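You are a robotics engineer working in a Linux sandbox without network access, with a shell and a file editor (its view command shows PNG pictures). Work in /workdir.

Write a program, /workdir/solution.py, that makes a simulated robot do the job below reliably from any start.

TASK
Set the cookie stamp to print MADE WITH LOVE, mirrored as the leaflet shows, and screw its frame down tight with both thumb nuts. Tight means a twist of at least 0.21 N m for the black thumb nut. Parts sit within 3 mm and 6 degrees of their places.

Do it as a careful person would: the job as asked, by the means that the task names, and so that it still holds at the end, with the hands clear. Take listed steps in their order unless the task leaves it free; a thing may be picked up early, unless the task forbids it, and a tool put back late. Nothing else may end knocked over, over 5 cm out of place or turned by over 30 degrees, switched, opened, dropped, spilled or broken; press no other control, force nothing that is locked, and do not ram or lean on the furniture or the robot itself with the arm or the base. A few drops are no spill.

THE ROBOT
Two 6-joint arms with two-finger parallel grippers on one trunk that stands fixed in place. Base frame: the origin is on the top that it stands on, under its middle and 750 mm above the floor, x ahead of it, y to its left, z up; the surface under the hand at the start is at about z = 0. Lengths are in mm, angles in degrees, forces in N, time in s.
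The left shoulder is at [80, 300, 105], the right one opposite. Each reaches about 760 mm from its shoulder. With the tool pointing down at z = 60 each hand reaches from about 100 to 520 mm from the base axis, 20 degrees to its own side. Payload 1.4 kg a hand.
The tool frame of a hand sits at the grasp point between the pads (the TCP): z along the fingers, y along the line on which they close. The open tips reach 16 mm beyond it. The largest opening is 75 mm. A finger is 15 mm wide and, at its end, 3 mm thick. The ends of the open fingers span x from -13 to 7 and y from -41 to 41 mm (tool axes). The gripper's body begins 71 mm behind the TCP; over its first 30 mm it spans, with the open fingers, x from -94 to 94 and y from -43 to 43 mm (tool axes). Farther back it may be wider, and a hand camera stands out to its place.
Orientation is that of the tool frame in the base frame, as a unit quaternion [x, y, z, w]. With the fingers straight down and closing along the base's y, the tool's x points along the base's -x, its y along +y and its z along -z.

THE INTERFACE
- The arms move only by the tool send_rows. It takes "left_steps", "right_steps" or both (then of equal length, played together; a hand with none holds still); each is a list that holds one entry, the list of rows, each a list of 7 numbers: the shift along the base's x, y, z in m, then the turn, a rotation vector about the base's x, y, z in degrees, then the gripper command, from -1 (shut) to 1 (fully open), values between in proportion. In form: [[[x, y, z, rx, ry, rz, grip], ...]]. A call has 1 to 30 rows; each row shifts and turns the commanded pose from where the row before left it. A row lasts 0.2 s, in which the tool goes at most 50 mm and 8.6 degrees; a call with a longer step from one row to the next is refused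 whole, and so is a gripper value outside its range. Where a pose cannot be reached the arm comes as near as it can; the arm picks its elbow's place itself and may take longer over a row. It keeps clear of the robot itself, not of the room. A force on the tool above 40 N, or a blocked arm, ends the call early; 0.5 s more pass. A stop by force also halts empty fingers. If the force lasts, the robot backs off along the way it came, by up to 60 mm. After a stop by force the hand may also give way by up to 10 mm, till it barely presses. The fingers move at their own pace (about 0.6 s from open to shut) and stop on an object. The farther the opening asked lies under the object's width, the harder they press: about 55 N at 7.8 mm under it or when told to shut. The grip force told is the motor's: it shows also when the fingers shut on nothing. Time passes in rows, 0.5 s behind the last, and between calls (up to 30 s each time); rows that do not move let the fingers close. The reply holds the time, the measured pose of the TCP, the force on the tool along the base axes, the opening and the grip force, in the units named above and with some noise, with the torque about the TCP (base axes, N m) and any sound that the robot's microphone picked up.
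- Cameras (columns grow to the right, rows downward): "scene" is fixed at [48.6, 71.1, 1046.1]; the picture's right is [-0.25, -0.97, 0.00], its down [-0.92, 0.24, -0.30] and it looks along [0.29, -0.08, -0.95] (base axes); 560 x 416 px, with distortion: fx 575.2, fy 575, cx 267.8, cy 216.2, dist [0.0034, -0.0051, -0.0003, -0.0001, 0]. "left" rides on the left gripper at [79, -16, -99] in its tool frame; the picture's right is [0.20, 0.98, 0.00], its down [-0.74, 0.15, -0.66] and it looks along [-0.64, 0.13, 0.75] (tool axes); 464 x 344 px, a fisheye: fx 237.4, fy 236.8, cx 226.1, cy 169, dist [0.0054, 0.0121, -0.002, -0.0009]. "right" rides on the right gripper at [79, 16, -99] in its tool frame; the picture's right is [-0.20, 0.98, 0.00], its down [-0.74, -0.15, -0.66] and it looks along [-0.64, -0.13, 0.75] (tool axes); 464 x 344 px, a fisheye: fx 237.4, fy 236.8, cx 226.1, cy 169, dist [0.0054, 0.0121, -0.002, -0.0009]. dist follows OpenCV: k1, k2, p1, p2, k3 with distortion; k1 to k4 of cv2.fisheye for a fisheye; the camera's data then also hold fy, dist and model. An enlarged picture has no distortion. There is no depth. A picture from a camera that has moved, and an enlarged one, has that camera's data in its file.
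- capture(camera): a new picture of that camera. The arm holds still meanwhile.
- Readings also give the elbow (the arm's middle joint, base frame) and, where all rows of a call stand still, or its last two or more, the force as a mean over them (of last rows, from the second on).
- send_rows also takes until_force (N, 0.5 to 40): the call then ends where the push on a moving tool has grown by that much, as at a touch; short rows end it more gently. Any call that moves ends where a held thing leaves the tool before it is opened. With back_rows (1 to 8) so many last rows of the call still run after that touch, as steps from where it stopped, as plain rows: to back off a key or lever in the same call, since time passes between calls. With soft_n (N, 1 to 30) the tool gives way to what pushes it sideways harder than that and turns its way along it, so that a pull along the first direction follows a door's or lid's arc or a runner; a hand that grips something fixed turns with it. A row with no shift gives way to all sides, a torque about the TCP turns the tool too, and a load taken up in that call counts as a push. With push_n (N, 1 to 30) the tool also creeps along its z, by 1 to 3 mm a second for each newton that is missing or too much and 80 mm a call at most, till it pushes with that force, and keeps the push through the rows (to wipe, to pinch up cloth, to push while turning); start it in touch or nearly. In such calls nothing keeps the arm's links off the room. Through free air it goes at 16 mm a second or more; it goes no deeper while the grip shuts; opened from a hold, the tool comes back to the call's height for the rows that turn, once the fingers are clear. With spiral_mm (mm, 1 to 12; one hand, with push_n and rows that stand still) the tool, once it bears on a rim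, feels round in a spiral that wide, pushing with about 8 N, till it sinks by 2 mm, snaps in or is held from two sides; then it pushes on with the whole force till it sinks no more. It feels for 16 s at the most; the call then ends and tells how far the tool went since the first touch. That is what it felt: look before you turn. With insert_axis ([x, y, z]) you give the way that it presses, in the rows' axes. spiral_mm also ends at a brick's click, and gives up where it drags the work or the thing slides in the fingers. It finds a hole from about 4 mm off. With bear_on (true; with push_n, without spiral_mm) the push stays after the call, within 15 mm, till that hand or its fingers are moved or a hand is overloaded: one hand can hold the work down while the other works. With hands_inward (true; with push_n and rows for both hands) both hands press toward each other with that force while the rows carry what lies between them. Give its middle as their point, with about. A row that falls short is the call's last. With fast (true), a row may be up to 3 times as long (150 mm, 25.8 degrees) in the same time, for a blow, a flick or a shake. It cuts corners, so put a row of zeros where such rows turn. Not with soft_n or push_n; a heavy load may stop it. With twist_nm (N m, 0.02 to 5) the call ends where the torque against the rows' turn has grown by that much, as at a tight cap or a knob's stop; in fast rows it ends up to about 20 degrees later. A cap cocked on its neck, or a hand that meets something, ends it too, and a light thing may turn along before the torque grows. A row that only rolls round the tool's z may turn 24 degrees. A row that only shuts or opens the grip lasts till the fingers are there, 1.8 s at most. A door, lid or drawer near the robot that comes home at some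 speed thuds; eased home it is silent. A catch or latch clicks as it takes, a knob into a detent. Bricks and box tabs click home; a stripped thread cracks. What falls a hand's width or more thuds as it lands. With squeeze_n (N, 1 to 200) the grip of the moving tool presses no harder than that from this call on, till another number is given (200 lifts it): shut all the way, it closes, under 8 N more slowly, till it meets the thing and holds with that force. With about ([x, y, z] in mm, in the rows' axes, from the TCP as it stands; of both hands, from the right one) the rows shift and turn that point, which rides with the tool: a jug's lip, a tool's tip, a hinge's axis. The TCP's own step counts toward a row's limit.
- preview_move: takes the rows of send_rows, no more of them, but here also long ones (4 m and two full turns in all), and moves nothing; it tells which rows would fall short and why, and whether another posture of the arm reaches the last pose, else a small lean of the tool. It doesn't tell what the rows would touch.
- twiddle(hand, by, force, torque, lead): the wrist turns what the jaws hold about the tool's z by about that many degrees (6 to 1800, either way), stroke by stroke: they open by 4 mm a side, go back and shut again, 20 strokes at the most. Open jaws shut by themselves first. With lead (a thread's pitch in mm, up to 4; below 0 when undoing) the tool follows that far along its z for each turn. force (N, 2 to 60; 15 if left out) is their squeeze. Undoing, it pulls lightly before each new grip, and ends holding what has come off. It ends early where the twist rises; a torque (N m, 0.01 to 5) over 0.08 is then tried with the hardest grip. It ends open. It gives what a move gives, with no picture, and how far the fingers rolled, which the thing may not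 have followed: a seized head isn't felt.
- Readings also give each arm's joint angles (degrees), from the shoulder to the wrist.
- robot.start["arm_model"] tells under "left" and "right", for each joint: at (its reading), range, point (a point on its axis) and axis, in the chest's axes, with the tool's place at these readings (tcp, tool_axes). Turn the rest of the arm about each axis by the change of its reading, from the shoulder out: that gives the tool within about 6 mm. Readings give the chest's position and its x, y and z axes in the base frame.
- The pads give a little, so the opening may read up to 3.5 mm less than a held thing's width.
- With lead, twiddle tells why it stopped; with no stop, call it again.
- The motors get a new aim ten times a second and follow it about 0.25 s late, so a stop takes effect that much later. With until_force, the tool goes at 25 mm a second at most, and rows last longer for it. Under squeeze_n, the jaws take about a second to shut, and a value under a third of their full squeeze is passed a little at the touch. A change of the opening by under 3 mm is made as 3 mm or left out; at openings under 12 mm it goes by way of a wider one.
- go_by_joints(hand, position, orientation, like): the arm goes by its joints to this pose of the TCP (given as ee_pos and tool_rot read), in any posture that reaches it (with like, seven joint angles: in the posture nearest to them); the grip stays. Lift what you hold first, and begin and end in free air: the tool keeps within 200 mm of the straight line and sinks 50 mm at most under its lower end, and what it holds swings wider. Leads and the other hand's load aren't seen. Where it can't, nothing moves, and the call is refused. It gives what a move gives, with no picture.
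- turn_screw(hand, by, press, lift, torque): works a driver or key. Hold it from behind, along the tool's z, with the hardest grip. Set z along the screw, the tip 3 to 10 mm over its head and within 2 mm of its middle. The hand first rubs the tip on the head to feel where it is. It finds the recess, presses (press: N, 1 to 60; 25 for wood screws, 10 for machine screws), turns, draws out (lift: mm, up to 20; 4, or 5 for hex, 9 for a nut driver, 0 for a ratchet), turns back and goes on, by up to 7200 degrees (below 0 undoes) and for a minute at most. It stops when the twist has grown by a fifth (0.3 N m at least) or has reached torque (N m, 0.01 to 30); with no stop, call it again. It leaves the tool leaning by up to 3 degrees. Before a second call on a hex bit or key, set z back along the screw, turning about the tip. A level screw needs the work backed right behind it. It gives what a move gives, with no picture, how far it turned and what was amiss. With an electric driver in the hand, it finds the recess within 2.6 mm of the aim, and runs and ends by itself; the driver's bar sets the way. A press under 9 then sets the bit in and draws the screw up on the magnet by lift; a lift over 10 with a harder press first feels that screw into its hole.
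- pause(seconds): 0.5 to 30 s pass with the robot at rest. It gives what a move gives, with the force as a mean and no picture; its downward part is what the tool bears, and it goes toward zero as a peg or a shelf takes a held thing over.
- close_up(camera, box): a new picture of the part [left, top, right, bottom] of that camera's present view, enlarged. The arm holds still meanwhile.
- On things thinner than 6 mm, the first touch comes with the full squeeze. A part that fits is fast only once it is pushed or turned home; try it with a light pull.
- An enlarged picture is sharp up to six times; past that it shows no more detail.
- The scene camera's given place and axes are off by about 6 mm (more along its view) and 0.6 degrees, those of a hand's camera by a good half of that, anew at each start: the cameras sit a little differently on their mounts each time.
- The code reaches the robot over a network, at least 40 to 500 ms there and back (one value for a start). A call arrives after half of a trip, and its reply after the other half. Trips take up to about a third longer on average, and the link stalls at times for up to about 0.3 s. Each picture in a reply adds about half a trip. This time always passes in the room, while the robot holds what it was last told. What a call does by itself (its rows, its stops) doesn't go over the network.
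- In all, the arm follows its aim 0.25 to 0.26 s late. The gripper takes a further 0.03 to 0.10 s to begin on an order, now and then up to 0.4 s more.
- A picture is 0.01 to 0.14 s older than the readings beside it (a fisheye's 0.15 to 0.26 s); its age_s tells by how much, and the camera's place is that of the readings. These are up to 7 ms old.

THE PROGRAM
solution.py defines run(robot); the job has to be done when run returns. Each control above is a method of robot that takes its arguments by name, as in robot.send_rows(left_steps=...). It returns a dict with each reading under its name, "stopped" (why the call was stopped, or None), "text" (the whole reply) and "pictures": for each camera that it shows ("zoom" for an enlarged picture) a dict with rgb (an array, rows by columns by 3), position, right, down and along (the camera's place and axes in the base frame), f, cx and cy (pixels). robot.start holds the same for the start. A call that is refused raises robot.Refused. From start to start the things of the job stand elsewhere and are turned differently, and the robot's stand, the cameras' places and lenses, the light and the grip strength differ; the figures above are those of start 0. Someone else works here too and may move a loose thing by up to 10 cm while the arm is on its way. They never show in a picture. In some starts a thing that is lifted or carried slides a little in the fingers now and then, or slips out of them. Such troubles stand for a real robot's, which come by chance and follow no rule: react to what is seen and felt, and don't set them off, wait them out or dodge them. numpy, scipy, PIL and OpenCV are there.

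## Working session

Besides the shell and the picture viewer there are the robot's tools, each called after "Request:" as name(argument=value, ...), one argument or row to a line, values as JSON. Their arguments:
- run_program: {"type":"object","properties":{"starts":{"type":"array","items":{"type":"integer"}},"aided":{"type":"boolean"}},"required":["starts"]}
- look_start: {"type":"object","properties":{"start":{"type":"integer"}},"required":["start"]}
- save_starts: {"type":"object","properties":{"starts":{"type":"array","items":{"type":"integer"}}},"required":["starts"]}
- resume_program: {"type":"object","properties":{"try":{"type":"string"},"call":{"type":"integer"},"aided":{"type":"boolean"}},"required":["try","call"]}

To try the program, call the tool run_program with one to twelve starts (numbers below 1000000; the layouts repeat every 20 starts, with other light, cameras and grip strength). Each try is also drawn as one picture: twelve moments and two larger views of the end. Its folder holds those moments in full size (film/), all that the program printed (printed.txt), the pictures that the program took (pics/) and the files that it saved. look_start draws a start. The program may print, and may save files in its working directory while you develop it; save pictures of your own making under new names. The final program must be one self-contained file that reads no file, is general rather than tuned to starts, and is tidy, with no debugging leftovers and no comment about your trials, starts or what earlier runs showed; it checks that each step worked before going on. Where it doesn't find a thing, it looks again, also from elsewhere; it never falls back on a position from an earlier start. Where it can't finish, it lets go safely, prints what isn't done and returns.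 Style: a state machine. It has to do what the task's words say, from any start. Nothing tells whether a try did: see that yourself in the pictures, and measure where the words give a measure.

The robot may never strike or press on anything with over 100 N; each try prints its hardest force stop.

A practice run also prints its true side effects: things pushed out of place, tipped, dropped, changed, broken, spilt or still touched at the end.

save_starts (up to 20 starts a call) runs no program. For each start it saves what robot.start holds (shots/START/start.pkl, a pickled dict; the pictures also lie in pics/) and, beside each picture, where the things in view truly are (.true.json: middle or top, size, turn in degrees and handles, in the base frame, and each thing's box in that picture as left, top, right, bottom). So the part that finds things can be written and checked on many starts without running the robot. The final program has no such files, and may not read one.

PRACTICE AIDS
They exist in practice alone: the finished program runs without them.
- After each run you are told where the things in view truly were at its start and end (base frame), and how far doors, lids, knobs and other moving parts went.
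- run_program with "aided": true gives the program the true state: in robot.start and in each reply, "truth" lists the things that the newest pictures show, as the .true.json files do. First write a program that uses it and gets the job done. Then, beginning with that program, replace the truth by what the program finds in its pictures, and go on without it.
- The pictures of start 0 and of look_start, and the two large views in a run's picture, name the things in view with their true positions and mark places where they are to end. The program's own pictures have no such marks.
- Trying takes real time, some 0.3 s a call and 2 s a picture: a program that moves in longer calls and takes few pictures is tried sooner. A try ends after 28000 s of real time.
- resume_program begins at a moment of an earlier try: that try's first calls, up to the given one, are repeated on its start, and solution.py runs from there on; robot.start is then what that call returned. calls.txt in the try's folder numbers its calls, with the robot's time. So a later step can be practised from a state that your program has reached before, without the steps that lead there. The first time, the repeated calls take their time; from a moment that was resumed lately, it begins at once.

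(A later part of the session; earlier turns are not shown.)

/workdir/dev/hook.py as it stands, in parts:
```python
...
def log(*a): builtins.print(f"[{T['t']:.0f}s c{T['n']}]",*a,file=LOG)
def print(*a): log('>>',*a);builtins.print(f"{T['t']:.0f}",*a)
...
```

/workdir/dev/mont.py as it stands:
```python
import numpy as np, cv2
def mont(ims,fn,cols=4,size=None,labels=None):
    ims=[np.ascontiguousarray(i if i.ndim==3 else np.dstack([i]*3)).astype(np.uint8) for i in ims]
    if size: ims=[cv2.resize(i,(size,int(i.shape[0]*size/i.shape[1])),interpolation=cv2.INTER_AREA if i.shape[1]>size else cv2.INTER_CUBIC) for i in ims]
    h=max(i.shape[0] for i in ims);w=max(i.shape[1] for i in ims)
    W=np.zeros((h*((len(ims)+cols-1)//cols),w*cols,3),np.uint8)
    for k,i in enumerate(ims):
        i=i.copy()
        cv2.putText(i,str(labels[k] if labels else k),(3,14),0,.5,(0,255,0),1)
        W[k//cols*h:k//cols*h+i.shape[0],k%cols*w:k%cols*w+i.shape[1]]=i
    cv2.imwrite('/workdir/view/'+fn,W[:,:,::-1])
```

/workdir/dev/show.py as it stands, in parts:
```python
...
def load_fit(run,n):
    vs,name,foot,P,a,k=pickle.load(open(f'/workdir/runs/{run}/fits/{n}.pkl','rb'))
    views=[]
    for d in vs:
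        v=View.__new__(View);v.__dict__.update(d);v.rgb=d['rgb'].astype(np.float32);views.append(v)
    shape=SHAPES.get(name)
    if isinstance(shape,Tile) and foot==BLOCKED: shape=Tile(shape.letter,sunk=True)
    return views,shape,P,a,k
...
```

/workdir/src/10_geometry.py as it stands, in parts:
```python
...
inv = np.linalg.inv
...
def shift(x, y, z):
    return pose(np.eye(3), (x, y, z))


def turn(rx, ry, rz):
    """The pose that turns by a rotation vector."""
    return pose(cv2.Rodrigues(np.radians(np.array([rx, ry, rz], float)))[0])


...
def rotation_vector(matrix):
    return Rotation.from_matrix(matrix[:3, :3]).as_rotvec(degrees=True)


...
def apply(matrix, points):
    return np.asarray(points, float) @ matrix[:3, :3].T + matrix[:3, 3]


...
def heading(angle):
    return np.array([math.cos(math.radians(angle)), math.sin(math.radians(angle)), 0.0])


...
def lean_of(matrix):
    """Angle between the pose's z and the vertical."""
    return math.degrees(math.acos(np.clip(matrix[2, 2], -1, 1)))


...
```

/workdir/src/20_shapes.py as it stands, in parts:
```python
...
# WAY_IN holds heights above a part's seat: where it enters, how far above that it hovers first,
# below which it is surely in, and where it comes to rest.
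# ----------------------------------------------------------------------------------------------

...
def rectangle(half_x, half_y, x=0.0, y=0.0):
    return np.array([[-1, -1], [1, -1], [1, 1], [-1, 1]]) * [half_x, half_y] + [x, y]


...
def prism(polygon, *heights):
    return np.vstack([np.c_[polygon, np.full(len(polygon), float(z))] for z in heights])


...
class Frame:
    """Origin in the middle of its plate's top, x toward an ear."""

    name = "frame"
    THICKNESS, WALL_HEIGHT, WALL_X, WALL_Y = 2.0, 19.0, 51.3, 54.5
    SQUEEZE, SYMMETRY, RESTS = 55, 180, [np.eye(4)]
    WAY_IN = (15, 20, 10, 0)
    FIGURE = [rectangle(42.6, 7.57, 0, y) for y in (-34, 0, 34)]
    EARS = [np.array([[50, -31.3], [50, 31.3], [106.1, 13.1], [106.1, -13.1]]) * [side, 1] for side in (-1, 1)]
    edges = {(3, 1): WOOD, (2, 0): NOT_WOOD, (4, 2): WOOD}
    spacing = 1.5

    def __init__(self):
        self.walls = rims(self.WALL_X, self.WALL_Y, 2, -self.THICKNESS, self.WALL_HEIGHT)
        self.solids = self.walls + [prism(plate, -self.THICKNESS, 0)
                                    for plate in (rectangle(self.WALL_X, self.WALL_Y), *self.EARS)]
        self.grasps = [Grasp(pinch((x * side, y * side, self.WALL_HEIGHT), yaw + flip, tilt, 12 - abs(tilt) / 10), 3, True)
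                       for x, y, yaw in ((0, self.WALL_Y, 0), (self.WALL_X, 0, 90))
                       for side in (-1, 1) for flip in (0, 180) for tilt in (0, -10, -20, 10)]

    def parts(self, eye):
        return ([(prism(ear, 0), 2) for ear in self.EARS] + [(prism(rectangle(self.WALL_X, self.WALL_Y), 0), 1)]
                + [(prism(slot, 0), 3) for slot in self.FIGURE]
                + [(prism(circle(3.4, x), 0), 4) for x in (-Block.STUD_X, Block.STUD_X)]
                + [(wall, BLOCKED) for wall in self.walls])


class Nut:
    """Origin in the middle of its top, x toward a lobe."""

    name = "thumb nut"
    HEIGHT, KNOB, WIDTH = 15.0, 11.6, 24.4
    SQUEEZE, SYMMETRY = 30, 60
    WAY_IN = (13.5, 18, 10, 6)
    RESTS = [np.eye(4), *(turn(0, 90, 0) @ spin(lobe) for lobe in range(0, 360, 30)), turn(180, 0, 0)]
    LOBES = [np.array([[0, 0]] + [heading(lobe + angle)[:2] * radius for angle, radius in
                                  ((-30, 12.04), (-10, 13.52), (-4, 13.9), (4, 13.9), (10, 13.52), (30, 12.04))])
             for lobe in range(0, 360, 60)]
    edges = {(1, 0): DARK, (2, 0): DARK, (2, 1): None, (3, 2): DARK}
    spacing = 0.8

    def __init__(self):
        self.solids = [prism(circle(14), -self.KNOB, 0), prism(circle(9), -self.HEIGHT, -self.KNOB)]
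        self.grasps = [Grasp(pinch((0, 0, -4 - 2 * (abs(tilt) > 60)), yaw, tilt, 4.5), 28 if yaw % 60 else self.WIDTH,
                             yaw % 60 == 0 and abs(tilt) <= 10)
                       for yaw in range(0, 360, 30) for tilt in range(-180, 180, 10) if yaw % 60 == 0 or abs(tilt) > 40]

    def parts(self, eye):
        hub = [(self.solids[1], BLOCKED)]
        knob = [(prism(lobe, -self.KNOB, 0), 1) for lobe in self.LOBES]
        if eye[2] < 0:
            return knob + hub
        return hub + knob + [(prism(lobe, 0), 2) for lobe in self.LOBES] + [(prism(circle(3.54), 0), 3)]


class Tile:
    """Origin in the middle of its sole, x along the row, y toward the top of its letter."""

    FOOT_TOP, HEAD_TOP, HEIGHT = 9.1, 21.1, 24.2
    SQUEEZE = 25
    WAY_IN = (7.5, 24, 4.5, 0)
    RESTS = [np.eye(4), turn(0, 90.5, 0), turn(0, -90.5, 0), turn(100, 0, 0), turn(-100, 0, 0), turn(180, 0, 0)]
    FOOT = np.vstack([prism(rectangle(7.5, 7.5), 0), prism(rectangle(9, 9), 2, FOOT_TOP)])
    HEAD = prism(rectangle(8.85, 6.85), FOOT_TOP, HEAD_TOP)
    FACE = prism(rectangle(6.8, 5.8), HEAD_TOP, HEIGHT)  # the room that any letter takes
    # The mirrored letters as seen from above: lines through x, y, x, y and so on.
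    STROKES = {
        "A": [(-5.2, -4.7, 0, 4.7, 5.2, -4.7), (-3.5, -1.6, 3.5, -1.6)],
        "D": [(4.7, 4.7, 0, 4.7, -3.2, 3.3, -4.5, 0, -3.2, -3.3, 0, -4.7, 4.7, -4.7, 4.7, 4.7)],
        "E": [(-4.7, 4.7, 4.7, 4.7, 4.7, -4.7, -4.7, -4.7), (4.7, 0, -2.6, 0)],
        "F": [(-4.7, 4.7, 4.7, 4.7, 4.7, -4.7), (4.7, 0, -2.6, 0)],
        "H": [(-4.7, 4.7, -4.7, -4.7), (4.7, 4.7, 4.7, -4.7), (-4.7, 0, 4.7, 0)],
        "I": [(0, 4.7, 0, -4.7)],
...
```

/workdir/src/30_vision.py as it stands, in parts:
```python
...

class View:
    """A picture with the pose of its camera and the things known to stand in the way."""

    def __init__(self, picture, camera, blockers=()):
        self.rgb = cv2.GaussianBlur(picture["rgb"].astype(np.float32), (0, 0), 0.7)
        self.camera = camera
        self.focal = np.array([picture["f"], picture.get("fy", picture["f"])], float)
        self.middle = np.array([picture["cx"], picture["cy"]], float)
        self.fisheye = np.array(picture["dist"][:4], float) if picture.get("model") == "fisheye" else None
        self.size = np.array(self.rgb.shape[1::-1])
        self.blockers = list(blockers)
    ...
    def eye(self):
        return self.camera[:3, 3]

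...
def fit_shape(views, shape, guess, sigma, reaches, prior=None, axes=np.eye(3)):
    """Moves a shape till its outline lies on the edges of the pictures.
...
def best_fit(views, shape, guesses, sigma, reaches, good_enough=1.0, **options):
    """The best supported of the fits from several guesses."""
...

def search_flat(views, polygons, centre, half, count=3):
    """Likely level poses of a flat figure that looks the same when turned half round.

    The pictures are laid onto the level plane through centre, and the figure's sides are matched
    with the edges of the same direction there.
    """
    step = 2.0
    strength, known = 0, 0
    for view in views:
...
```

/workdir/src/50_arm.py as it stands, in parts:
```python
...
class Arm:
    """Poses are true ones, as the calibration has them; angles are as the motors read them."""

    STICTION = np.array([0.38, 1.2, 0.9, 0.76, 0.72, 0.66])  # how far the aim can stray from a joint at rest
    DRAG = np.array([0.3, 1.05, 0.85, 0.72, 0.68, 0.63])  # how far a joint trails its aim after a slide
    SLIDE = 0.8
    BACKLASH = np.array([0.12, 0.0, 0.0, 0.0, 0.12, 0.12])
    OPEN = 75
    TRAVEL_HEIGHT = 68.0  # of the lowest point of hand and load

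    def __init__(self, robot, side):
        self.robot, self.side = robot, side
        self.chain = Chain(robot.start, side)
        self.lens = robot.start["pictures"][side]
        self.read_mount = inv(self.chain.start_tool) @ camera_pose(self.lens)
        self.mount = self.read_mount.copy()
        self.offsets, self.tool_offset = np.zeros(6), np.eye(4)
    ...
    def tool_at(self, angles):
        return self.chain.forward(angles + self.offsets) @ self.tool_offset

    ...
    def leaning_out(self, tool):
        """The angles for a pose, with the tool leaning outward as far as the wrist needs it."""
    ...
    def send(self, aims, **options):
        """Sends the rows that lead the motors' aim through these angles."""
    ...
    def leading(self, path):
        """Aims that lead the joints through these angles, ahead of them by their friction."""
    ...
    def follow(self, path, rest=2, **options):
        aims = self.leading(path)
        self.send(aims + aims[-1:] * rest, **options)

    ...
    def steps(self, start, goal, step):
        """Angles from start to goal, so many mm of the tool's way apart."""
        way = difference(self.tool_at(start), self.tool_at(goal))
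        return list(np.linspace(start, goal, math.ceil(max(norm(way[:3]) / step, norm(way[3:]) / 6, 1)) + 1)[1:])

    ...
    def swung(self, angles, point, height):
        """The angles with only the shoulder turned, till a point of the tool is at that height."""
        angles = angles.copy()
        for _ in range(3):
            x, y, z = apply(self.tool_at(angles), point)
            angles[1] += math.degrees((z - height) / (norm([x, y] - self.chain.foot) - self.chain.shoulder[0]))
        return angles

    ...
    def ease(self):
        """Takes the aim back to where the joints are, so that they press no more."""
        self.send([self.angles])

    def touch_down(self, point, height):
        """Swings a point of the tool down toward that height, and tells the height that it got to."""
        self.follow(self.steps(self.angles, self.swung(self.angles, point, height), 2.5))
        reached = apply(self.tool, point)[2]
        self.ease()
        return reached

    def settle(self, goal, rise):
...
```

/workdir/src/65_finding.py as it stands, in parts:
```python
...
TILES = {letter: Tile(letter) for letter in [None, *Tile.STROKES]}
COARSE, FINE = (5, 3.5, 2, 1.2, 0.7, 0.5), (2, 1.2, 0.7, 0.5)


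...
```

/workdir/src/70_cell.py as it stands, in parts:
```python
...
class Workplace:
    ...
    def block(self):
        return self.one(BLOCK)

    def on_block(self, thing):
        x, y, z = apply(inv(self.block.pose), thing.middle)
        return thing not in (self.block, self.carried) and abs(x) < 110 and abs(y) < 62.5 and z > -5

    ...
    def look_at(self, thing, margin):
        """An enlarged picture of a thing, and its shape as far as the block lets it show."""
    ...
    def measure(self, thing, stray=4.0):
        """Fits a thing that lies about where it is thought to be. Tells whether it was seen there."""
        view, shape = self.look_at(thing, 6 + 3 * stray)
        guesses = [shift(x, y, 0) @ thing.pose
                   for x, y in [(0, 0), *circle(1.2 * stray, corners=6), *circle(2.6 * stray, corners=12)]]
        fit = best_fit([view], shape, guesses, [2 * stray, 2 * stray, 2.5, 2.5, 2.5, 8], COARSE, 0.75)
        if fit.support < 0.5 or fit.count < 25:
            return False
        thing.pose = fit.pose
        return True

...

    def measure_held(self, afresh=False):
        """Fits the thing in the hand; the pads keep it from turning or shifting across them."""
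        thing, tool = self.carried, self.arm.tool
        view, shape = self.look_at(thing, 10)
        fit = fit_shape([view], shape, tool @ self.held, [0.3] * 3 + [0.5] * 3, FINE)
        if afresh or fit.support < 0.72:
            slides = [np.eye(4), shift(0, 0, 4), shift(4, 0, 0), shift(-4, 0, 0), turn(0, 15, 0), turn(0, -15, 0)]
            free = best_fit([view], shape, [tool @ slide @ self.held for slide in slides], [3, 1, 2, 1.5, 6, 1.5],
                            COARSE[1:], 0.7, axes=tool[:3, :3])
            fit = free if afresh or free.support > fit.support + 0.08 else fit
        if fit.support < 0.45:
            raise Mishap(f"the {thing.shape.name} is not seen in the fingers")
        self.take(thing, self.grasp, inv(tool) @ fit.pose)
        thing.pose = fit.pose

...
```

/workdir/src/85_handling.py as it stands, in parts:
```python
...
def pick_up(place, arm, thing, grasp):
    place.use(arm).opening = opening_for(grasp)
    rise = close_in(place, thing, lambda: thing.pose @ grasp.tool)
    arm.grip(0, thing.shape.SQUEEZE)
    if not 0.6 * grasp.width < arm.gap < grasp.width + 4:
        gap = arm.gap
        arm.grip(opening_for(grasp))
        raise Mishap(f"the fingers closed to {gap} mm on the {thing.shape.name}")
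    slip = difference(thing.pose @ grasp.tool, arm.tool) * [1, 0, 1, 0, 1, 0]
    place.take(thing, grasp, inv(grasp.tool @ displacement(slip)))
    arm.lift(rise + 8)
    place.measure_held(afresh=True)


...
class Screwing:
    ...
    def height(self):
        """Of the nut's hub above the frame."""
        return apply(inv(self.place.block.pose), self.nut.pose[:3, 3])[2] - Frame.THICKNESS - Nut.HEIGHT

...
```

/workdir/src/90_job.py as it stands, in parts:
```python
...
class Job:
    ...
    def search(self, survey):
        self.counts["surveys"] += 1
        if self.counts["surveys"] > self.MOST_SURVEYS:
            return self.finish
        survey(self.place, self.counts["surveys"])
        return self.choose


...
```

```bash
cd /workdir; cp -r src data/src_016; cat > /tmp/ed1.py <<'EOF'
import re
def sub(fn, old, new):
    p='/workdir/src/'+fn; s=open(p).read()
    assert s.count(old)==1, (fn, s.count(old), old[:60])
    open(p,'w').write(s.replace(old,new))
EOF
cat > /tmp/e.py <<'EOF'
exec(open('/tmp/ed1.py').read())
# --- arm: press
sub('50_arm.py','''    OPEN = 75
''','''    STIFFNESS = np.array([80.0, 80, 80, 10, 10, 10])  # N m for each radian that the aim lies ahead
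    OPEN = 75
''')
sub('50_arm.py','''        """Swings a point of the tool down toward that height, and tells the height that it got to."""
        self.follow(self.steps(self.angles, self.swung(self.angles, point, height), 2.5))
        reached = apply(self.tool, point)[2]
        self.ease()
        return reached
''','''        """Swings a point of the tool gently down toward that height."""
        self.follow(self.steps(self.angles, self.swung(self.angles, point, height), 2.5), rest=1)

    def straining(self, point, force, twist=0.0):
        """How far the aim has to lie ahead of the joints for a point of the tool to push and twist like this."""
        here, work = self.tool_at(self.angles), []
        for there in map(self.tool_at, self.angles + np.degrees(np.eye(6) / 1000)):
            work.append((apply(there, point) - apply(here, point)) @ force
                        + 1000 * math.radians(rotation_vector(there @ inv(here))[2]) * twist)
        return np.degrees(work / self.STIFFNESS)

    def press(self, point, height, force, stir):
        """Pushes a point of the tool straight down toward that height, and tells the height that it got to.

        Stirring, with a light force to all sides in turn, frees a part that has caught on an edge.
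        """
        way = min(0.0, height - apply(self.tool, point)[2])
        aims = self.leading(self.steps(self.angles, self.leaning_out(shift(0, 0, way) @ self.tool_at(self.angles)), 2.5))
        aims += [aims[-1] + self.straining(point, [0, 0, -share * force]) for share in (0.35, 0.7, 1)]
        stirred = [aims[-1] + self.straining(point, 0.35 * force * heading(angle), 0.15 * heading(1.5 * angle)[1])
                   for angle in range(0, 720 * stir, 45)]
        self.send(aims + stirred + aims[-1:] * 2)
        reached = apply(self.tool, point)[2]
        self.ease()
        return reached
''')
# --- shapes
sub('20_shapes.py','''# below which it is surely in, and where it comes to rest.
''','''# below which it is surely in, and where it comes to rest. PLAY tells how it can stray on the block.
''')
sub('20_shapes.py','''    SQUEEZE, SYMMETRY, RESTS = 55, 180, [np.eye(4)]
    WAY_IN = (15, 20, 10, 0)
''','''    SQUEEZE, PUSH, SYMMETRY, RESTS = 55, 4, 180, [np.eye(4)]
    WAY_IN, PLAY = (15, 20, 5, 0), (1, 1, 0.02, 0.02, 0.02, 1)
''')
sub('20_shapes.py','''    SQUEEZE, SYMMETRY = 30, 60
    WAY_IN = (13.5, 18, 10, 6)
''','''    SQUEEZE, PUSH, SYMMETRY = 30, 4, 60
    WAY_IN, PLAY = (13.5, 18, 10, 6), (0.03, 0.03, 2, 0.1, 0.1, 15)
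''')
sub('20_shapes.py','''    FOOT_TOP, HEAD_TOP, HEIGHT = 9.1, 21.1, 24.2
    SQUEEZE = 25
    WAY_IN = (7.5, 24, 4.5, 0)
''','''    FOOT_TOP, HEAD_TOP, HEIGHT = 9.15, 21.25, 24.35
    SQUEEZE, PUSH = 25, 8
    WAY_IN, PLAY = (7.5, 24, 4, 0), (1, 1, 0.03, 0.1, 0.1, 2)
''')
sub('20_shapes.py','''    FOOT = np.vstack([prism(rectangle(7.5, 7.5), 0), prism(rectangle(9, 9), 2, FOOT_TOP)])
    HEAD = prism(rectangle(8.85, 6.85), FOOT_TOP, HEAD_TOP)
''','''    FOOT = np.vstack([prism(rectangle(7.55, 7.55), 0), prism(rectangle(9.06, 9.06), 2, FOOT_TOP)])
    HEAD = prism(rectangle(8.91, 6.9), FOOT_TOP, HEAD_TOP)
''')
EOF
python /tmp/e.py; cat dev/show.py; cat dev/a_bias.py | head -40; cat dev/lib.py; grep -n "held vs\|PICK" runs/016_start3/log.txt | sed -n 1,30p | cut -c1-150
```

```text
"""usage: show.py out.png run:N run:N ...  -> overlays of logged fits"""
import sys; sys.path.insert(0,'/workdir/dev')
from lib import *
SHAPES={s.name:s for s in[BLOCK,FRAME,NUT,LEAFLET,TRAY,BOARD,*TILES.values()]}
def load_fit(run,n):
    vs,name,foot,P,a,k=pickle.load(open(f'/workdir/runs/{run}/fits/{n}.pkl','rb'))
    views=[]
    for d in vs:
        v=View.__new__(View);v.__dict__.update(d);v.rgb=d['rgb'].astype(np.float32);views.append(v)
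    shape=SHAPES.get(name)
    if isinstance(shape,Tile) and foot==BLOCKED: shape=Tile(shape.letter,sunk=True)
    return views,shape,P,a,k
def draw(v,shape,P):
    im=overlay(v,shape,P,k=1) if shape is not None and P is not None and P[:3,3].any() else v.rgb.astype(np.uint8).copy()
    m=v.blocked().astype(np.uint8);c,_=cv2.findContours(m,cv2.RETR_LIST,cv2.CHAIN_APPROX_SIMPLE);cv2.drawContours(im,c,-1,(255,0,0),1)
    return im
if __name__=='__main__':
    ims=[];L=[]
    for s in sys.argv[2:]:
        run,ns=s.split(':')
        for n in ns.split(','):
            views,shape,P,a,k=load_fit(run,n)
            for v in views: ims.append(draw(v,shape,P));L.append(f'{run[-7:]} #{n}')
    mont(ims,sys.argv[1],cols=min(4,len(ims)),size=400,labels=L)
import sys; sys.path.insert(0,'/workdir/dev')
from show import *
import re
items=[]
for run in ['016_start1','016_start3','016_start5','016_start6','016_start9','016_start18']:
    B=None;prev=''
    for l in open(f'/workdir/runs/{run}/log.txt'):
        m=re.search(r'fit#(\d+) (block|tile \w) ([\d.]+)/',l)
        if m and m[2]=='block': B=int(m[1])
        if m and m[2]!='block': last=int(m[1])
        if 'RESULT tile' in l:
            vb,_,PB,_,_=load_fit(run,B);vs,shape,P,_,_=load_fit(run,last)
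            seats=[PB@s@spin(a) for L,s in TILE_SEATS for a in(0,180) if L==shape.letter]
            S=min(seats,key=lambda s:norm(difference(s,P)))
            items.append((run,vs[0],shape.letter,S,P))
pickle.dump([(r,v.__dict__,l,S,P) for r,v,l,S,P in items],open('/workdir/data/seated.pkl','wb'))
import collections
by=collections.defaultdict(list)
for r,v,l,S,P in items:
    c=apply(S,[0,0,20]);ray=c-v.eye;d=norm(ray);e=apply(P,[0,0,20])-c
    ec=e@v.camera[:3,:3];al=e@ray/d
    by[r].append([d,al,100*al/d,*(e-al*ray/d)@v.camera[:3,:2]])
for r,x in by.items(): print(r,len(x),np.mean(x,0),np.std(x,0))
import glob,sys,pickle,json,time
sys.path.insert(0,'/workdir/dev')
from mont import mont
for _f in sorted(glob.glob('/workdir/src/*.py')): exec(compile(open(_f).read(),_f,'exec'))
np.set_printoptions(precision=2,suppress=True,linewidth=200)
def campose(p): return pose(Rotation.from_matrix(np.array([p['right'],p['down'],p['along']],float).T).as_matrix(),p['position'])
def overlay(view,shape,place,k=2,crop=None,gamma=1):
    im=np.clip(255*(view.rgb/255)**gamma,0,255).astype(np.uint8)
    im=cv2.resize(im,None,fx=k,fy=k,interpolation=cv2.INTER_CUBIC)
    pts,n,kind=outline_points(view,shape.parts(apply(inv(place),view.eye)),place,shape.edges,view.blocked(),shape.spacing)
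    uv=(view.project(apply(place,pts))+.5)*k-.5
    for (u,v),c in zip(uv,kind): cv2.circle(im,(int(round(u*16)),int(round(v*16))),12,[(0,255,0),(0,120,255),(255,255,0),(0,255,255)][c%4],-1,cv2.LINE_AA,4)
    if crop and len(uv):
        c=(uv.min(0)+uv.max(0))/2;h=int(np.ptp(uv,axis=0).max()/2+crop*k)
        im=cv2.getRectSubPix(im,(2*h,2*h),tuple(np.round(c)))
    return im
def measured(view,shape,place,reach=1.0):
    pts,n,kind=outline_points(view,shape.parts(apply(inv(place),view.eye)),place,shape.edges,view.blocked(),shape.spacing)
    w=apply(place,pts);uv=view.project(w);sc=view.scale(np.median(w,axis=0))
    o,c=find_edges(view,uv,n,kind,shape.edges,max(2,reach*sc));k=c>.5
    return uv[k]+o[k,None]*n[k],n[k],np.array([list(shape.edges)[i][0] for i in kind[k]]),sc
def edge_dist(view,shape,place,m):
    uv,n,lab,sc=m;A=[];B=[];L=[]
    for p,l in shape.parts(apply(inv(place),view.eye)):
        px=view.project(apply(place,p));h=px[cv2.convexHull(px.astype('f4'),returnPoints=False).ravel()];A.append(h);B.append(np.roll(h,-1,0));L+=[l]*len(h)
    A=np.vstack(A);B=np.vstack(B);t=B-A;ln=norm(t,axis=1)+1e-9;t=t/ln[:,None];N=t[:,::-1]*[1,-1]
    d=uv[:,None]-A;a=(d*t).sum(2);s=(d*N).sum(2);D=np.hypot(a-np.clip(a,0,ln),s)+100*((n@N.T<.8)|(lab[:,None]!=np.array(L)))
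    i=D.argmin(1);r=np.arange(len(i));return np.clip(s[r,i],-20,20)/sc
def refine_dims(items,make,d0,sig=(50,50,50,20,20,20),dsig=1.0,reach=1.0,rounds=2):
    """items: [views, pose, extra]; make(dims, extra)->shape"""
    d=np.array(d0,float);d0=d.copy();n=len(d)
    for it in range(rounds):
        M=[[measured(v,make(d,getattr(v,'extra',e)),T,reach) for v in vs] for vs,T,e in items]
        H=np.diag(1/np.broadcast_to(dsig,(n,))**2);g=H@(d0-d);back=[];allr=[]
        for (vs,T,e),ms in zip(items,M):
            f=lambda dd,x: np.concatenate([edge_dist(v,make(dd,getattr(v,'extra',e)),T@displacement(x),m) for v,m in zip(vs,ms)])
            r=f(d,np.zeros(6));Jd=np.array([(r-f(d+np.eye(n)[i]*.02,np.zeros(6)))/.02 for i in range(n)]).T;Jx=np.array([(r-f(d,np.eye(6)[i]*.02))/.02 for i in range(6)]).T
            w=1/(1+(r/.4)**2)**2/.2**2*((np.abs(Jd).max(1)<5)&(np.abs(Jx).max(1)<8));allr.append(r)
            Hx=np.linalg.inv(Jx.T@(Jx*w[:,None])+np.diag(1/np.array(sig)**2.));Hdx=Jd.T@(Jx*w[:,None]);gx=Jx.T@(w*r)
            H+=Jd.T@(Jd*w[:,None])-Hdx@Hx@Hdx.T;g+=Jd.T@(w*r)-Hdx@Hx@gx;back.append((Hx,Hdx,gx))
        dd=np.linalg.solve(H,g);d=d+dd
        for itx,(Hx,Hdx,gx) in zip(items,back): itx[1]=itx[1]@displacement(Hx@(gx-Hdx.T@dd))
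        print(it,d,'mad',np.median(np.abs(np.concatenate(allr))).round(3))
    return d
50:[242s c100] PICK tile E [260.2 171.5   2.2] 40 left (17.8, [-0.01, 0.02, -1.0]) cpu 16
58:[272s c112]     held vs grasp [ 0.1 -0.1  0.1  0.6  0.1  0.1]
65:[294s c121] PICK tile E [188.6  21.2   1.7] 10 right (13.7, [-0.0, -0.0, -1.0]) cpu 17
71:[320s c130]     held vs grasp [-0.3 -0.1  0.2 -0.3  0.7  0.3]
74:[329s c133]     held vs grasp [-0.1 -0.1  0.8  0.   0.   0.4]
78:[334s c136]     held vs grasp [-0.1 -0.   0.7  0.1  0.1  0.4]
82:[339s c139]     held vs grasp [-0.1 -0.1  0.8  0.1  0.1  0.4]
86:[344s c142]     held vs grasp [-0.1 -0.1  0.8  0.2  0.2  0.4]
90:[349s c145]     held vs grasp [-0.1 -0.1  0.8  0.1  0.1  0.4]
100:[358s c152] PICK tile D [332.5 152.9   2.5] 14 left (13.7, [-0.01, 0.02, -1.0]) cpu 18
107:[386s c162]     held vs grasp [ 0.2 -0.1  0.1  0.4  0.5  0.2]
110:[404s c166]     held vs grasp [-0.1  0.   0.5  0.5  0.9  0.4]
113:[409s c169]     held vs grasp [-0.   0.   0.4  0.3  0.7  0.3]
116:[414s c172]     held vs grasp [ 0.  -0.   0.4  0.5  0.7  0.4]
119:[420s c175]     held vs grasp [-0.  -0.   0.4  0.5  0.8  0.6]
122:[425s c178]     held vs grasp [ 0.  -0.   0.4  0.5  0.8  0.5]
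125:[430s c181]     held vs grasp [-0.  -0.   0.4  0.5  0.7  0.6]
131:[442s c187]     held vs grasp [-0.1  0.   0.5  0.5  0.8  0.6]
134:[447s c190]     held vs grasp [ 0.  -0.1  0.3  0.5  0.7  0.5]
140:[459s c196]     held vs grasp [-0.1  0.   0.5  0.4  0.8  0.6]
143:[464s c199]     held vs grasp [-0.  -0.   0.4  0.5  0.8  0.6]
146:[469s c202]     held vs grasp [-0.2  0.   0.4  0.5  0.4  0.5]
149:[474s c205]     held vs grasp [-0.  -0.   0.4  0.5  0.7  0.5]
152:[480s c208]     held vs grasp [-0.  -0.   0.4  0.5  0.8  0.5]
155:[485s c211]     held vs grasp [ 0.1 -0.1  1.7  0.4 -0.2  0.3]
158:[490s c214]     held vs grasp [-0.1 -0.   2.2  0.4  0.   0.4]
164:[502s c220]     held vs grasp [-0.2  0.1  2.4  0.3  0.3  0.3]
167:[507s c223]     held vs grasp [-0.2 -0.   2.4  0.4  0.3  0.4]
170:[512s c226]     held vs grasp [-0.2  0.   2.4  0.4  0.2  0.3]
173:[518s c229]     held vs grasp [-0.2  0.   2.4  0.4  0.2  0.4]
```

```bash
cd /workdir; cat > /tmp/e.py <<'EOF'
exec(open('/tmp/ed1.py').read())
sub('30_vision.py','''def search_flat(''','''def refit(view, shape, place, play, guesses, freedom, axes=np.eye(3)):
    """The fit that keeps close to a pose, unless a free one from the guesses is clearly better."""
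    steady = fit_shape([view], shape, place, play, FINE, axes=axes)
    if steady.support > 0.75 and steady.count > 30:
        return steady
    free = best_fit([view], shape, guesses, freedom, COARSE, 0.75, axes=axes)
    return free if free.support > steady.support + 0.1 or steady.count < 25 else steady


def search_flat(''')
sub('30_vision.py','''

class View:''','''
COARSE, FINE = (5, 3.5, 2, 1.2, 0.7, 0.5), (2, 1.2, 0.7, 0.5)  # mm to search for edges, round by round


class View:''')
sub('65_finding.py','''COARSE, FINE = (5, 3.5, 2, 1.2, 0.7, 0.5), (2, 1.2, 0.7, 0.5)
''','')
sub('70_cell.py','''        fit = best_fit([view], shape, guesses, [2 * stray, 2 * stray, 2.5, 2.5, 2.5, 8], COARSE, 0.75)
''','''        freedom = [2 * stray, 2 * stray, 2.5, 2.5, 2.5, 8]
        if self.on_block(thing):
            fit = refit(view, shape, thing.pose, shape.PLAY, [shift(0, 0, 6) @ thing.pose, *guesses], freedom)
        else:
            fit = best_fit([view], shape, guesses, freedom, COARSE, 0.75)
''')
s=open('/workdir/src/70_cell.py').read()
a=s.index('    def measure_held(');b=s.index('        if fit.support < 0.45:')
s=s[:a]+'''    def measure_held(self):
        """Fits the thing in the hand; the pads keep it from turning or shifting across them."""
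        thing, tool = self.carried, self.arm.tool
        view, shape = self.look_at(thing, 10)
        slides = [np.eye(4), shift(0, 0, 4), shift(4, 0, 0), shift(-4, 0, 0), turn(0, 15, 0), turn(0, -15, 0)]
        fit = refit(view, shape, thing.pose, [0.15, 0.05, 0.15, 0.1, 0.3, 0.1],
                    [tool @ slide @ self.held for slide in slides], [3, 0.2, 2, 0.3, 6, 0.3], tool[:3, :3])
'''+s[b:]
open('/workdir/src/70_cell.py','w').write(s)
sub('85_handling.py','place.measure_held(afresh=True)','place.measure_held()')
EOF
python /tmp/e.py
cat > dev/t_held.py <<'EOF'
import sys; sys.path.insert(0,'/workdir/dev')
from show import *
import re
rows=[]
for run in sys.argv[1:]:
    L=open(f'/workdir/runs/{run}/log.txt').read().split('\n')
    for i,l in enumerate(L):
        if 'grip (0,' in l and i+2<len(L) and 'held vs' in L[i+2]:
            m=re.search(r'fit#(\d+)',L[i+1])
            if not m: continue
            vs,shape,P,a,k=load_fit(run,m[1]);G=a[0][0];A=k['axes']
            f=refit(vs[0],shape,G,[0.15,0.05,0.15,0.1,0.3,0.1],a[0],[3,.2,2,.3,6,.3],A)
            d=lambda X: np.r_[A.T@(X[:3,3]-G[:3,3]),A.T@rotation_vector(X@inv(G))]
            so=float(re.search(r' ([\d.]+)/\d+',L[i+1])[1])
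            rows.append(np.r_[d(P),d(f.pose),so,f.support])
            if np.abs(d(P)).max()>2.5 or np.abs(d(f.pose)).max()>2 or f.support<.6: print(run[4:],m[1],shape.name[:8],'lean %.0f'%lean_of(G),d(P).round(1),so,'->',d(f.pose).round(1),'%.2f/%d'%(f.support,f.count))
rows=np.array(rows);print(len(rows),np.median(rows,0),1.48*np.median(np.abs(rows-np.median(rows,0)),0))
EOF
python dev/t_held.py 016_start1 016_start3 016_start5 016_start6 016_start9 016_start18 2>&1 | cut -c1-170 | tail -45
```

```text
start1 432 frame lean 3 [ 0.4 -0.8  7.8  3.8  5.  -0.7] 0.82 -> [ 1.3 -0.2 10.2  0.3  4.  -0.2] 0.75/468
start1 445 thumb nu lean 2 [-0.8 -0.2 -0.9 -0.3  3.1 -0. ] 0.87 -> [-0.7 -0.1 -0.4  0.  -0.  -0. ] 0.83/118
start1 523 thumb nu lean 175 [ 0.2  0.  -0.3 -1.3  3.5 -1.3] 0.99 -> [ 0.3 -0.1 -0.4 -0.7  3.3 -0.5] 0.99/96
start1 544 thumb nu lean 91 [-1.7 -0.3  0.6 -0.1  2.4  0.4] 0.79 -> [-1.7 -0.3  0.6 -0.1  2.4  0.3] 0.79/146
start3 51 tile E lean 1 [-1.  -0.1  1.4 -0.3  0.7  0.3] 0.82 -> [-1.5 -0.2  2.2 -0.3  0.6  0.2] 0.85/151
start3 175 tile A lean 1 [-1.6  0.4  3.5  1.7  2.8  0.8] 0.81 -> [-0.1 -0.   0.2 -0.  -0.5 -0. ] 0.74/117
start3 178 tile A lean 1 [0.1 0.1 3.1 1.2 1.  0.8] 0.8 -> [-0.3  0.3  3.5  0.1  0.   0.1] 0.81/121
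start3 250 tile I lean 1 [-1.1 -0.   1.6  1.1  1.5  0.2] 1.0 -> [-1.7  0.2  2.4  0.4  1.5 -0.1] 0.99/104
start5 53 tile E lean 0 [-0.5  0.2  0.7  0.1  2.6  0.4] 0.83 -> [-0.4  0.1 -0.1  0.1  0.3  0. ] 0.72/138
start5 145 tile wit lean 92 [  0.4  -0.2  -1.9   2.9 -11.9   1.2] 0.71 -> [ 0.3 -0.   0.7 -0.2  2.2 -0.2] 0.82/92
start5 151 tile wit lean 91 [ 0.6 -0.  -2.2  2.3 -8.4  0.8] 0.78 -> [-0.1  0.1  0.2 -0.   1.2 -0. ] 0.90/100
start5 157 tile wit lean 91 [ 0.1  0.  -2.5  2.5 -8.4  0.8] 0.8 -> [-0.5  0.1 -0.2  0.   0.1  0. ] 0.85/97
start5 163 tile wit lean 91 [ 0.6 -0.1 -2.5  2.3 -8.4  1.4] 0.82 -> [-0.2  0.1  0.  -0.   1.3  0.1] 0.80/94
start5 169 tile wit lean 91 [ 0.  -0.1 -2.2  2.5 -8.6  1.4] 0.8 -> [-0.4  0.1 -0.  -0.   1.3  0. ] 0.77/92
start5 175 tile wit lean 91 [-0.1 -0.  -2.4  2.3 -8.3  1.2] 0.83 -> [-0.6  0.1 -0.3 -0.   0.2  0. ] 0.82/96
start5 181 tile wit lean 91 [-0.2 -0.1 -2.1  2.4 -8.6  1.2] 0.78 -> [-0.5  0.  -0.1 -0.1  1.3 -0. ] 0.81/91
start5 187 tile wit lean 91 [ 0.1 -0.  -2.2  2.4 -8.4  1. ] 0.84 -> [-0.4  0.1 -0.  -0.   1.5  0. ] 0.88/94
start5 193 tile wit lean 91 [ 0.2 -0.1 -1.7  2.2 -8.5  0.8] 0.83 -> [-0.7  0.1 -0.4 -0.8 -8.6 -0.1] 0.86/97
start5 199 tile wit lean 91 [ 0.3 -0.1 -2.6  2.5 -8.5  1.2] 0.83 -> [-0.4  0.1 -0.2  0.  -0.1  0.1] 0.78/93
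start5 205 tile wit lean 91 [ 0.8 -0.1 -2.8  2.3 -8.4  1.1] 0.84 -> [-0.3  0.1  0.  -0.   1.1  0. ] 0.75/89
start5 211 tile wit lean 91 [-0.3 -0.  -1.7  2.1 -8.5  1. ] 0.83 -> [-1.2  0.2 -0.4 -0.7 -8.6 -0.1] 0.81/94
start5 217 tile wit lean 91 [ 1.5 -0.  -3.2  2.4 -8.4  1.3] 0.84 -> [0.2 0.2 0.  0.1 1.1 0.2] 0.89/96
start5 223 tile wit lean 91 [ 0.3 -0.1 -1.6  2.4 -8.3  1.1] 0.79 -> [-0.6  0.2 -0.3 -0.6 -8.4  0. ] 0.82/98
start5 229 tile wit lean 91 [ 0.2 -0.  -2.3  2.5 -8.2  1.2] 0.77 -> [-0.3  0.1 -0.1 -0.   0.2  0. ] 0.85/91
start5 235 tile wit lean 91 [-0.3  0.2  0.7 -0.1  2.  -0.6] 0.9 -> [-0.7  0.1 -0.3 -0.6 -8.7  0.1] 0.82/96
start5 255 tile T lean 1 [-1.6  0.4  2.9 -0.5  3.2 -0.1] 0.87 -> [-0.5 -0.1  0.  -0.1 -0.6  0. ] 0.83/104
start5 258 tile T lean 1 [-1.7  0.4  2.4  1.3  3.   1.3] 0.82 -> [-1.6  0.5  1.5 -0.   0.4  0.4] 0.90/100
start5 276 tile T lean 1 [-0.1  0.2  1.6  0.8  1.4  0.8] 0.83 -> [-0.5  0.4  2.1  0.1  1.   0.3] 0.84/110
start5 350 tile E lean 1 [-1.   0.4  1.  -0.4  2.5  0.4] 0.81 -> [-1.5  0.4  1.7 -0.2  2.5  0.3] 0.81/129
start5 436 thumb nu lean 174 [ 0.8  0.3  0.6 -1.4  2.7 -1. ] 1.0 -> [ 0.4 -0.1  0.3 -0.   0.   0. ] 1.00/91
start5 447 thumb nu lean 175 [ 0.6  0.3  1.6 -1.2  4.6 -0.5] 1.0 -> [ 0.9  0.1  1.  -0.5  3.2 -0.1] 1.00/78
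start5 558 thumb nu lean 1 [ 0.9  0.2 -0.6  0.1  2.8 -0.1] 0.87 -> [ 0.9  0.2 -0.6  0.   2.9 -0. ] 0.86/121
start6 193 tile A lean 0 [-1.3 -0.1  1.6  0.3  0.6  0.6] 0.85 -> [-1.7 -0.1  2.3 -0.   0.5  0.2] 0.83/127
start6 204 tile M lean 1 [-2.1  0.1  0.6 -0.4  0.1 -0.4] 0.97 -> [-2.5 -0.1  1.2 -0.2 -0.1 -0.1] 1.00/100
start6 346 tile T lean 0 [-0.6  0.2  1.7 -1.7  2.7 -0.1] 0.83 -> [-0.9 -0.1  2.4 -0.5  2.7  0.2] 0.83/122
start6 418 tile I lean 1 [-1.2  0.1  1.5 -1.2  2.1 -0.1] 0.88 -> [-1.7 -0.1  2.4 -0.3  1.8  0.2] 0.88/113
start6 473 tile V lean 1 [-2.4  0.1  1.2  0.6  0.6  1.2] 0.71 -> [-2.8  0.3  1.8  0.2  0.3  0.6] 0.73/125
start6 512 tile L lean 0 [-1.9 -0.   0.7  2.3  1.5  1.6] 0.77 -> [-2.5  0.4  1.4  0.3  1.2  0.2] 0.67/99
start6 530 tile L lean 1 [ 2.3  0.9 -1.8 -0.7  2.3 -0.1] 0.75 -> [ 1.9  0.7 -1.  -0.3  2.4 -0.1] 0.72/134
start6 602 tile L lean 0 [-2.7 -0.2  3.8 -0.2  1.1 -0.6] 0.74 -> [-3.2 -0.3  4.6 -0.   1.  -0.2] 0.73/120
start6 642 tile H lean 2 [ 3.3 -0.8 -4.8 -0.2  2.2 -1.6] 0.73 -> [ 2.6 -0.7 -3.7 -0.1  2.3 -0.5] 0.70/130
start6 674 tile T lean 1 [ 3.1  0.8 -3.3  1.  17.4  1.4] 0.82 -> [ 2.5  0.6 -2.1  0.1 17.6  0.5] 0.77/92
start9 71 tile E lean 0 [-1.5  0.1  0.8  0.2  2.9  0.4] 0.8 -> [-2.1  0.3  1.6  0.1  1.7  0.2] 0.84/123
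start9 133 tile I lean 0 [ -7.5   0.3   2.6   0.2 -13.2   0.3] 0.74 -> [ 0.1  0.2 -0.1  0.  -0.8  0.1] 0.84/104
210 [-0.21 -0.05  0.19 -0.1   0.26 -0.04 -0.19 -0.03 -0.03 -0.03 -0.04 -0.    0.86  0.85] [0.67 0.29 0.83 0.5  0.72 0.42 0.46 0.21 0.32 0.07 0.45 0.1  0.15 0.17]
```

```bash
cd /workdir; python dev/show.py a.png 016_start6:602,642,473,204,674,530 016_start5:193,350; grep -n -B4 -A9 "fit#602 " runs/016_start6/log.txt | cut -c1-140
```

```text
1567-[3204s c1656]     fit#600 block 0.99/375 [425.3 -53.8  27.9] yaw -98.4 lean 0.2
1568-[3204s c1657]     fit#601 tile L 0.83/186 [386.2 -82.4  19.7] yaw -98.2 lean 0.1
1569-[3209s c1658]     settle right [ 1.5 -0.1  0.4  0.3  0.   0.5] F [-0.9 -0.8  0. ]
1570-[3211s c1659]     grip (0, 25) 13.3 tool [385.1 -89.   48.7] F [-0.5  0.3  0.9]
1571:[3213s c1661]     fit#602 tile L 0.74/119 [384.9 -79.8  45.7] yaw -97.9 lean 1.4
1572-[3213s c1661]     held vs grasp [-4.  -0.2  3.5 -0.2  1.2 -0.6]
1573-[3219s c1663]     settle right [ 1.7 -0.3  1.8 -0.1  0.3  0.3] F [ 2.   0.6 -0.3]
1574-[3219s c1664]     fit#603 tile L 0.77/115 [388.  -81.5  47.9] yaw -101.5 lean 1.1
1575-[3219s c1664]     held vs grasp [-4.5 -1.   3.8  2.1  1.   1.7]
1576-[3219s c1665]     fit#604 block 1.00/397 [424.9 -53.8  28.3] yaw -98.5 lean 0.1
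1577-[3223s c1666]     settle right [0.3 1.  0.5 0.1 0.1 0.1] F [-0.9  0.5 -0.4]
1578-[3223s c1667]     fit#605 tile L 0.64/104 [385.4 -83.1  34.9] yaw -96.6 lean 6.6
1579-[3223s c1667]     held vs grasp [-4.3 -1.   3.7  2.1  1.   1.5]
1580-[3223s c1668]     fit#606 block 1.00/364 [424.9 -53.3  28.1] yaw -98.5 lean 0.2
```

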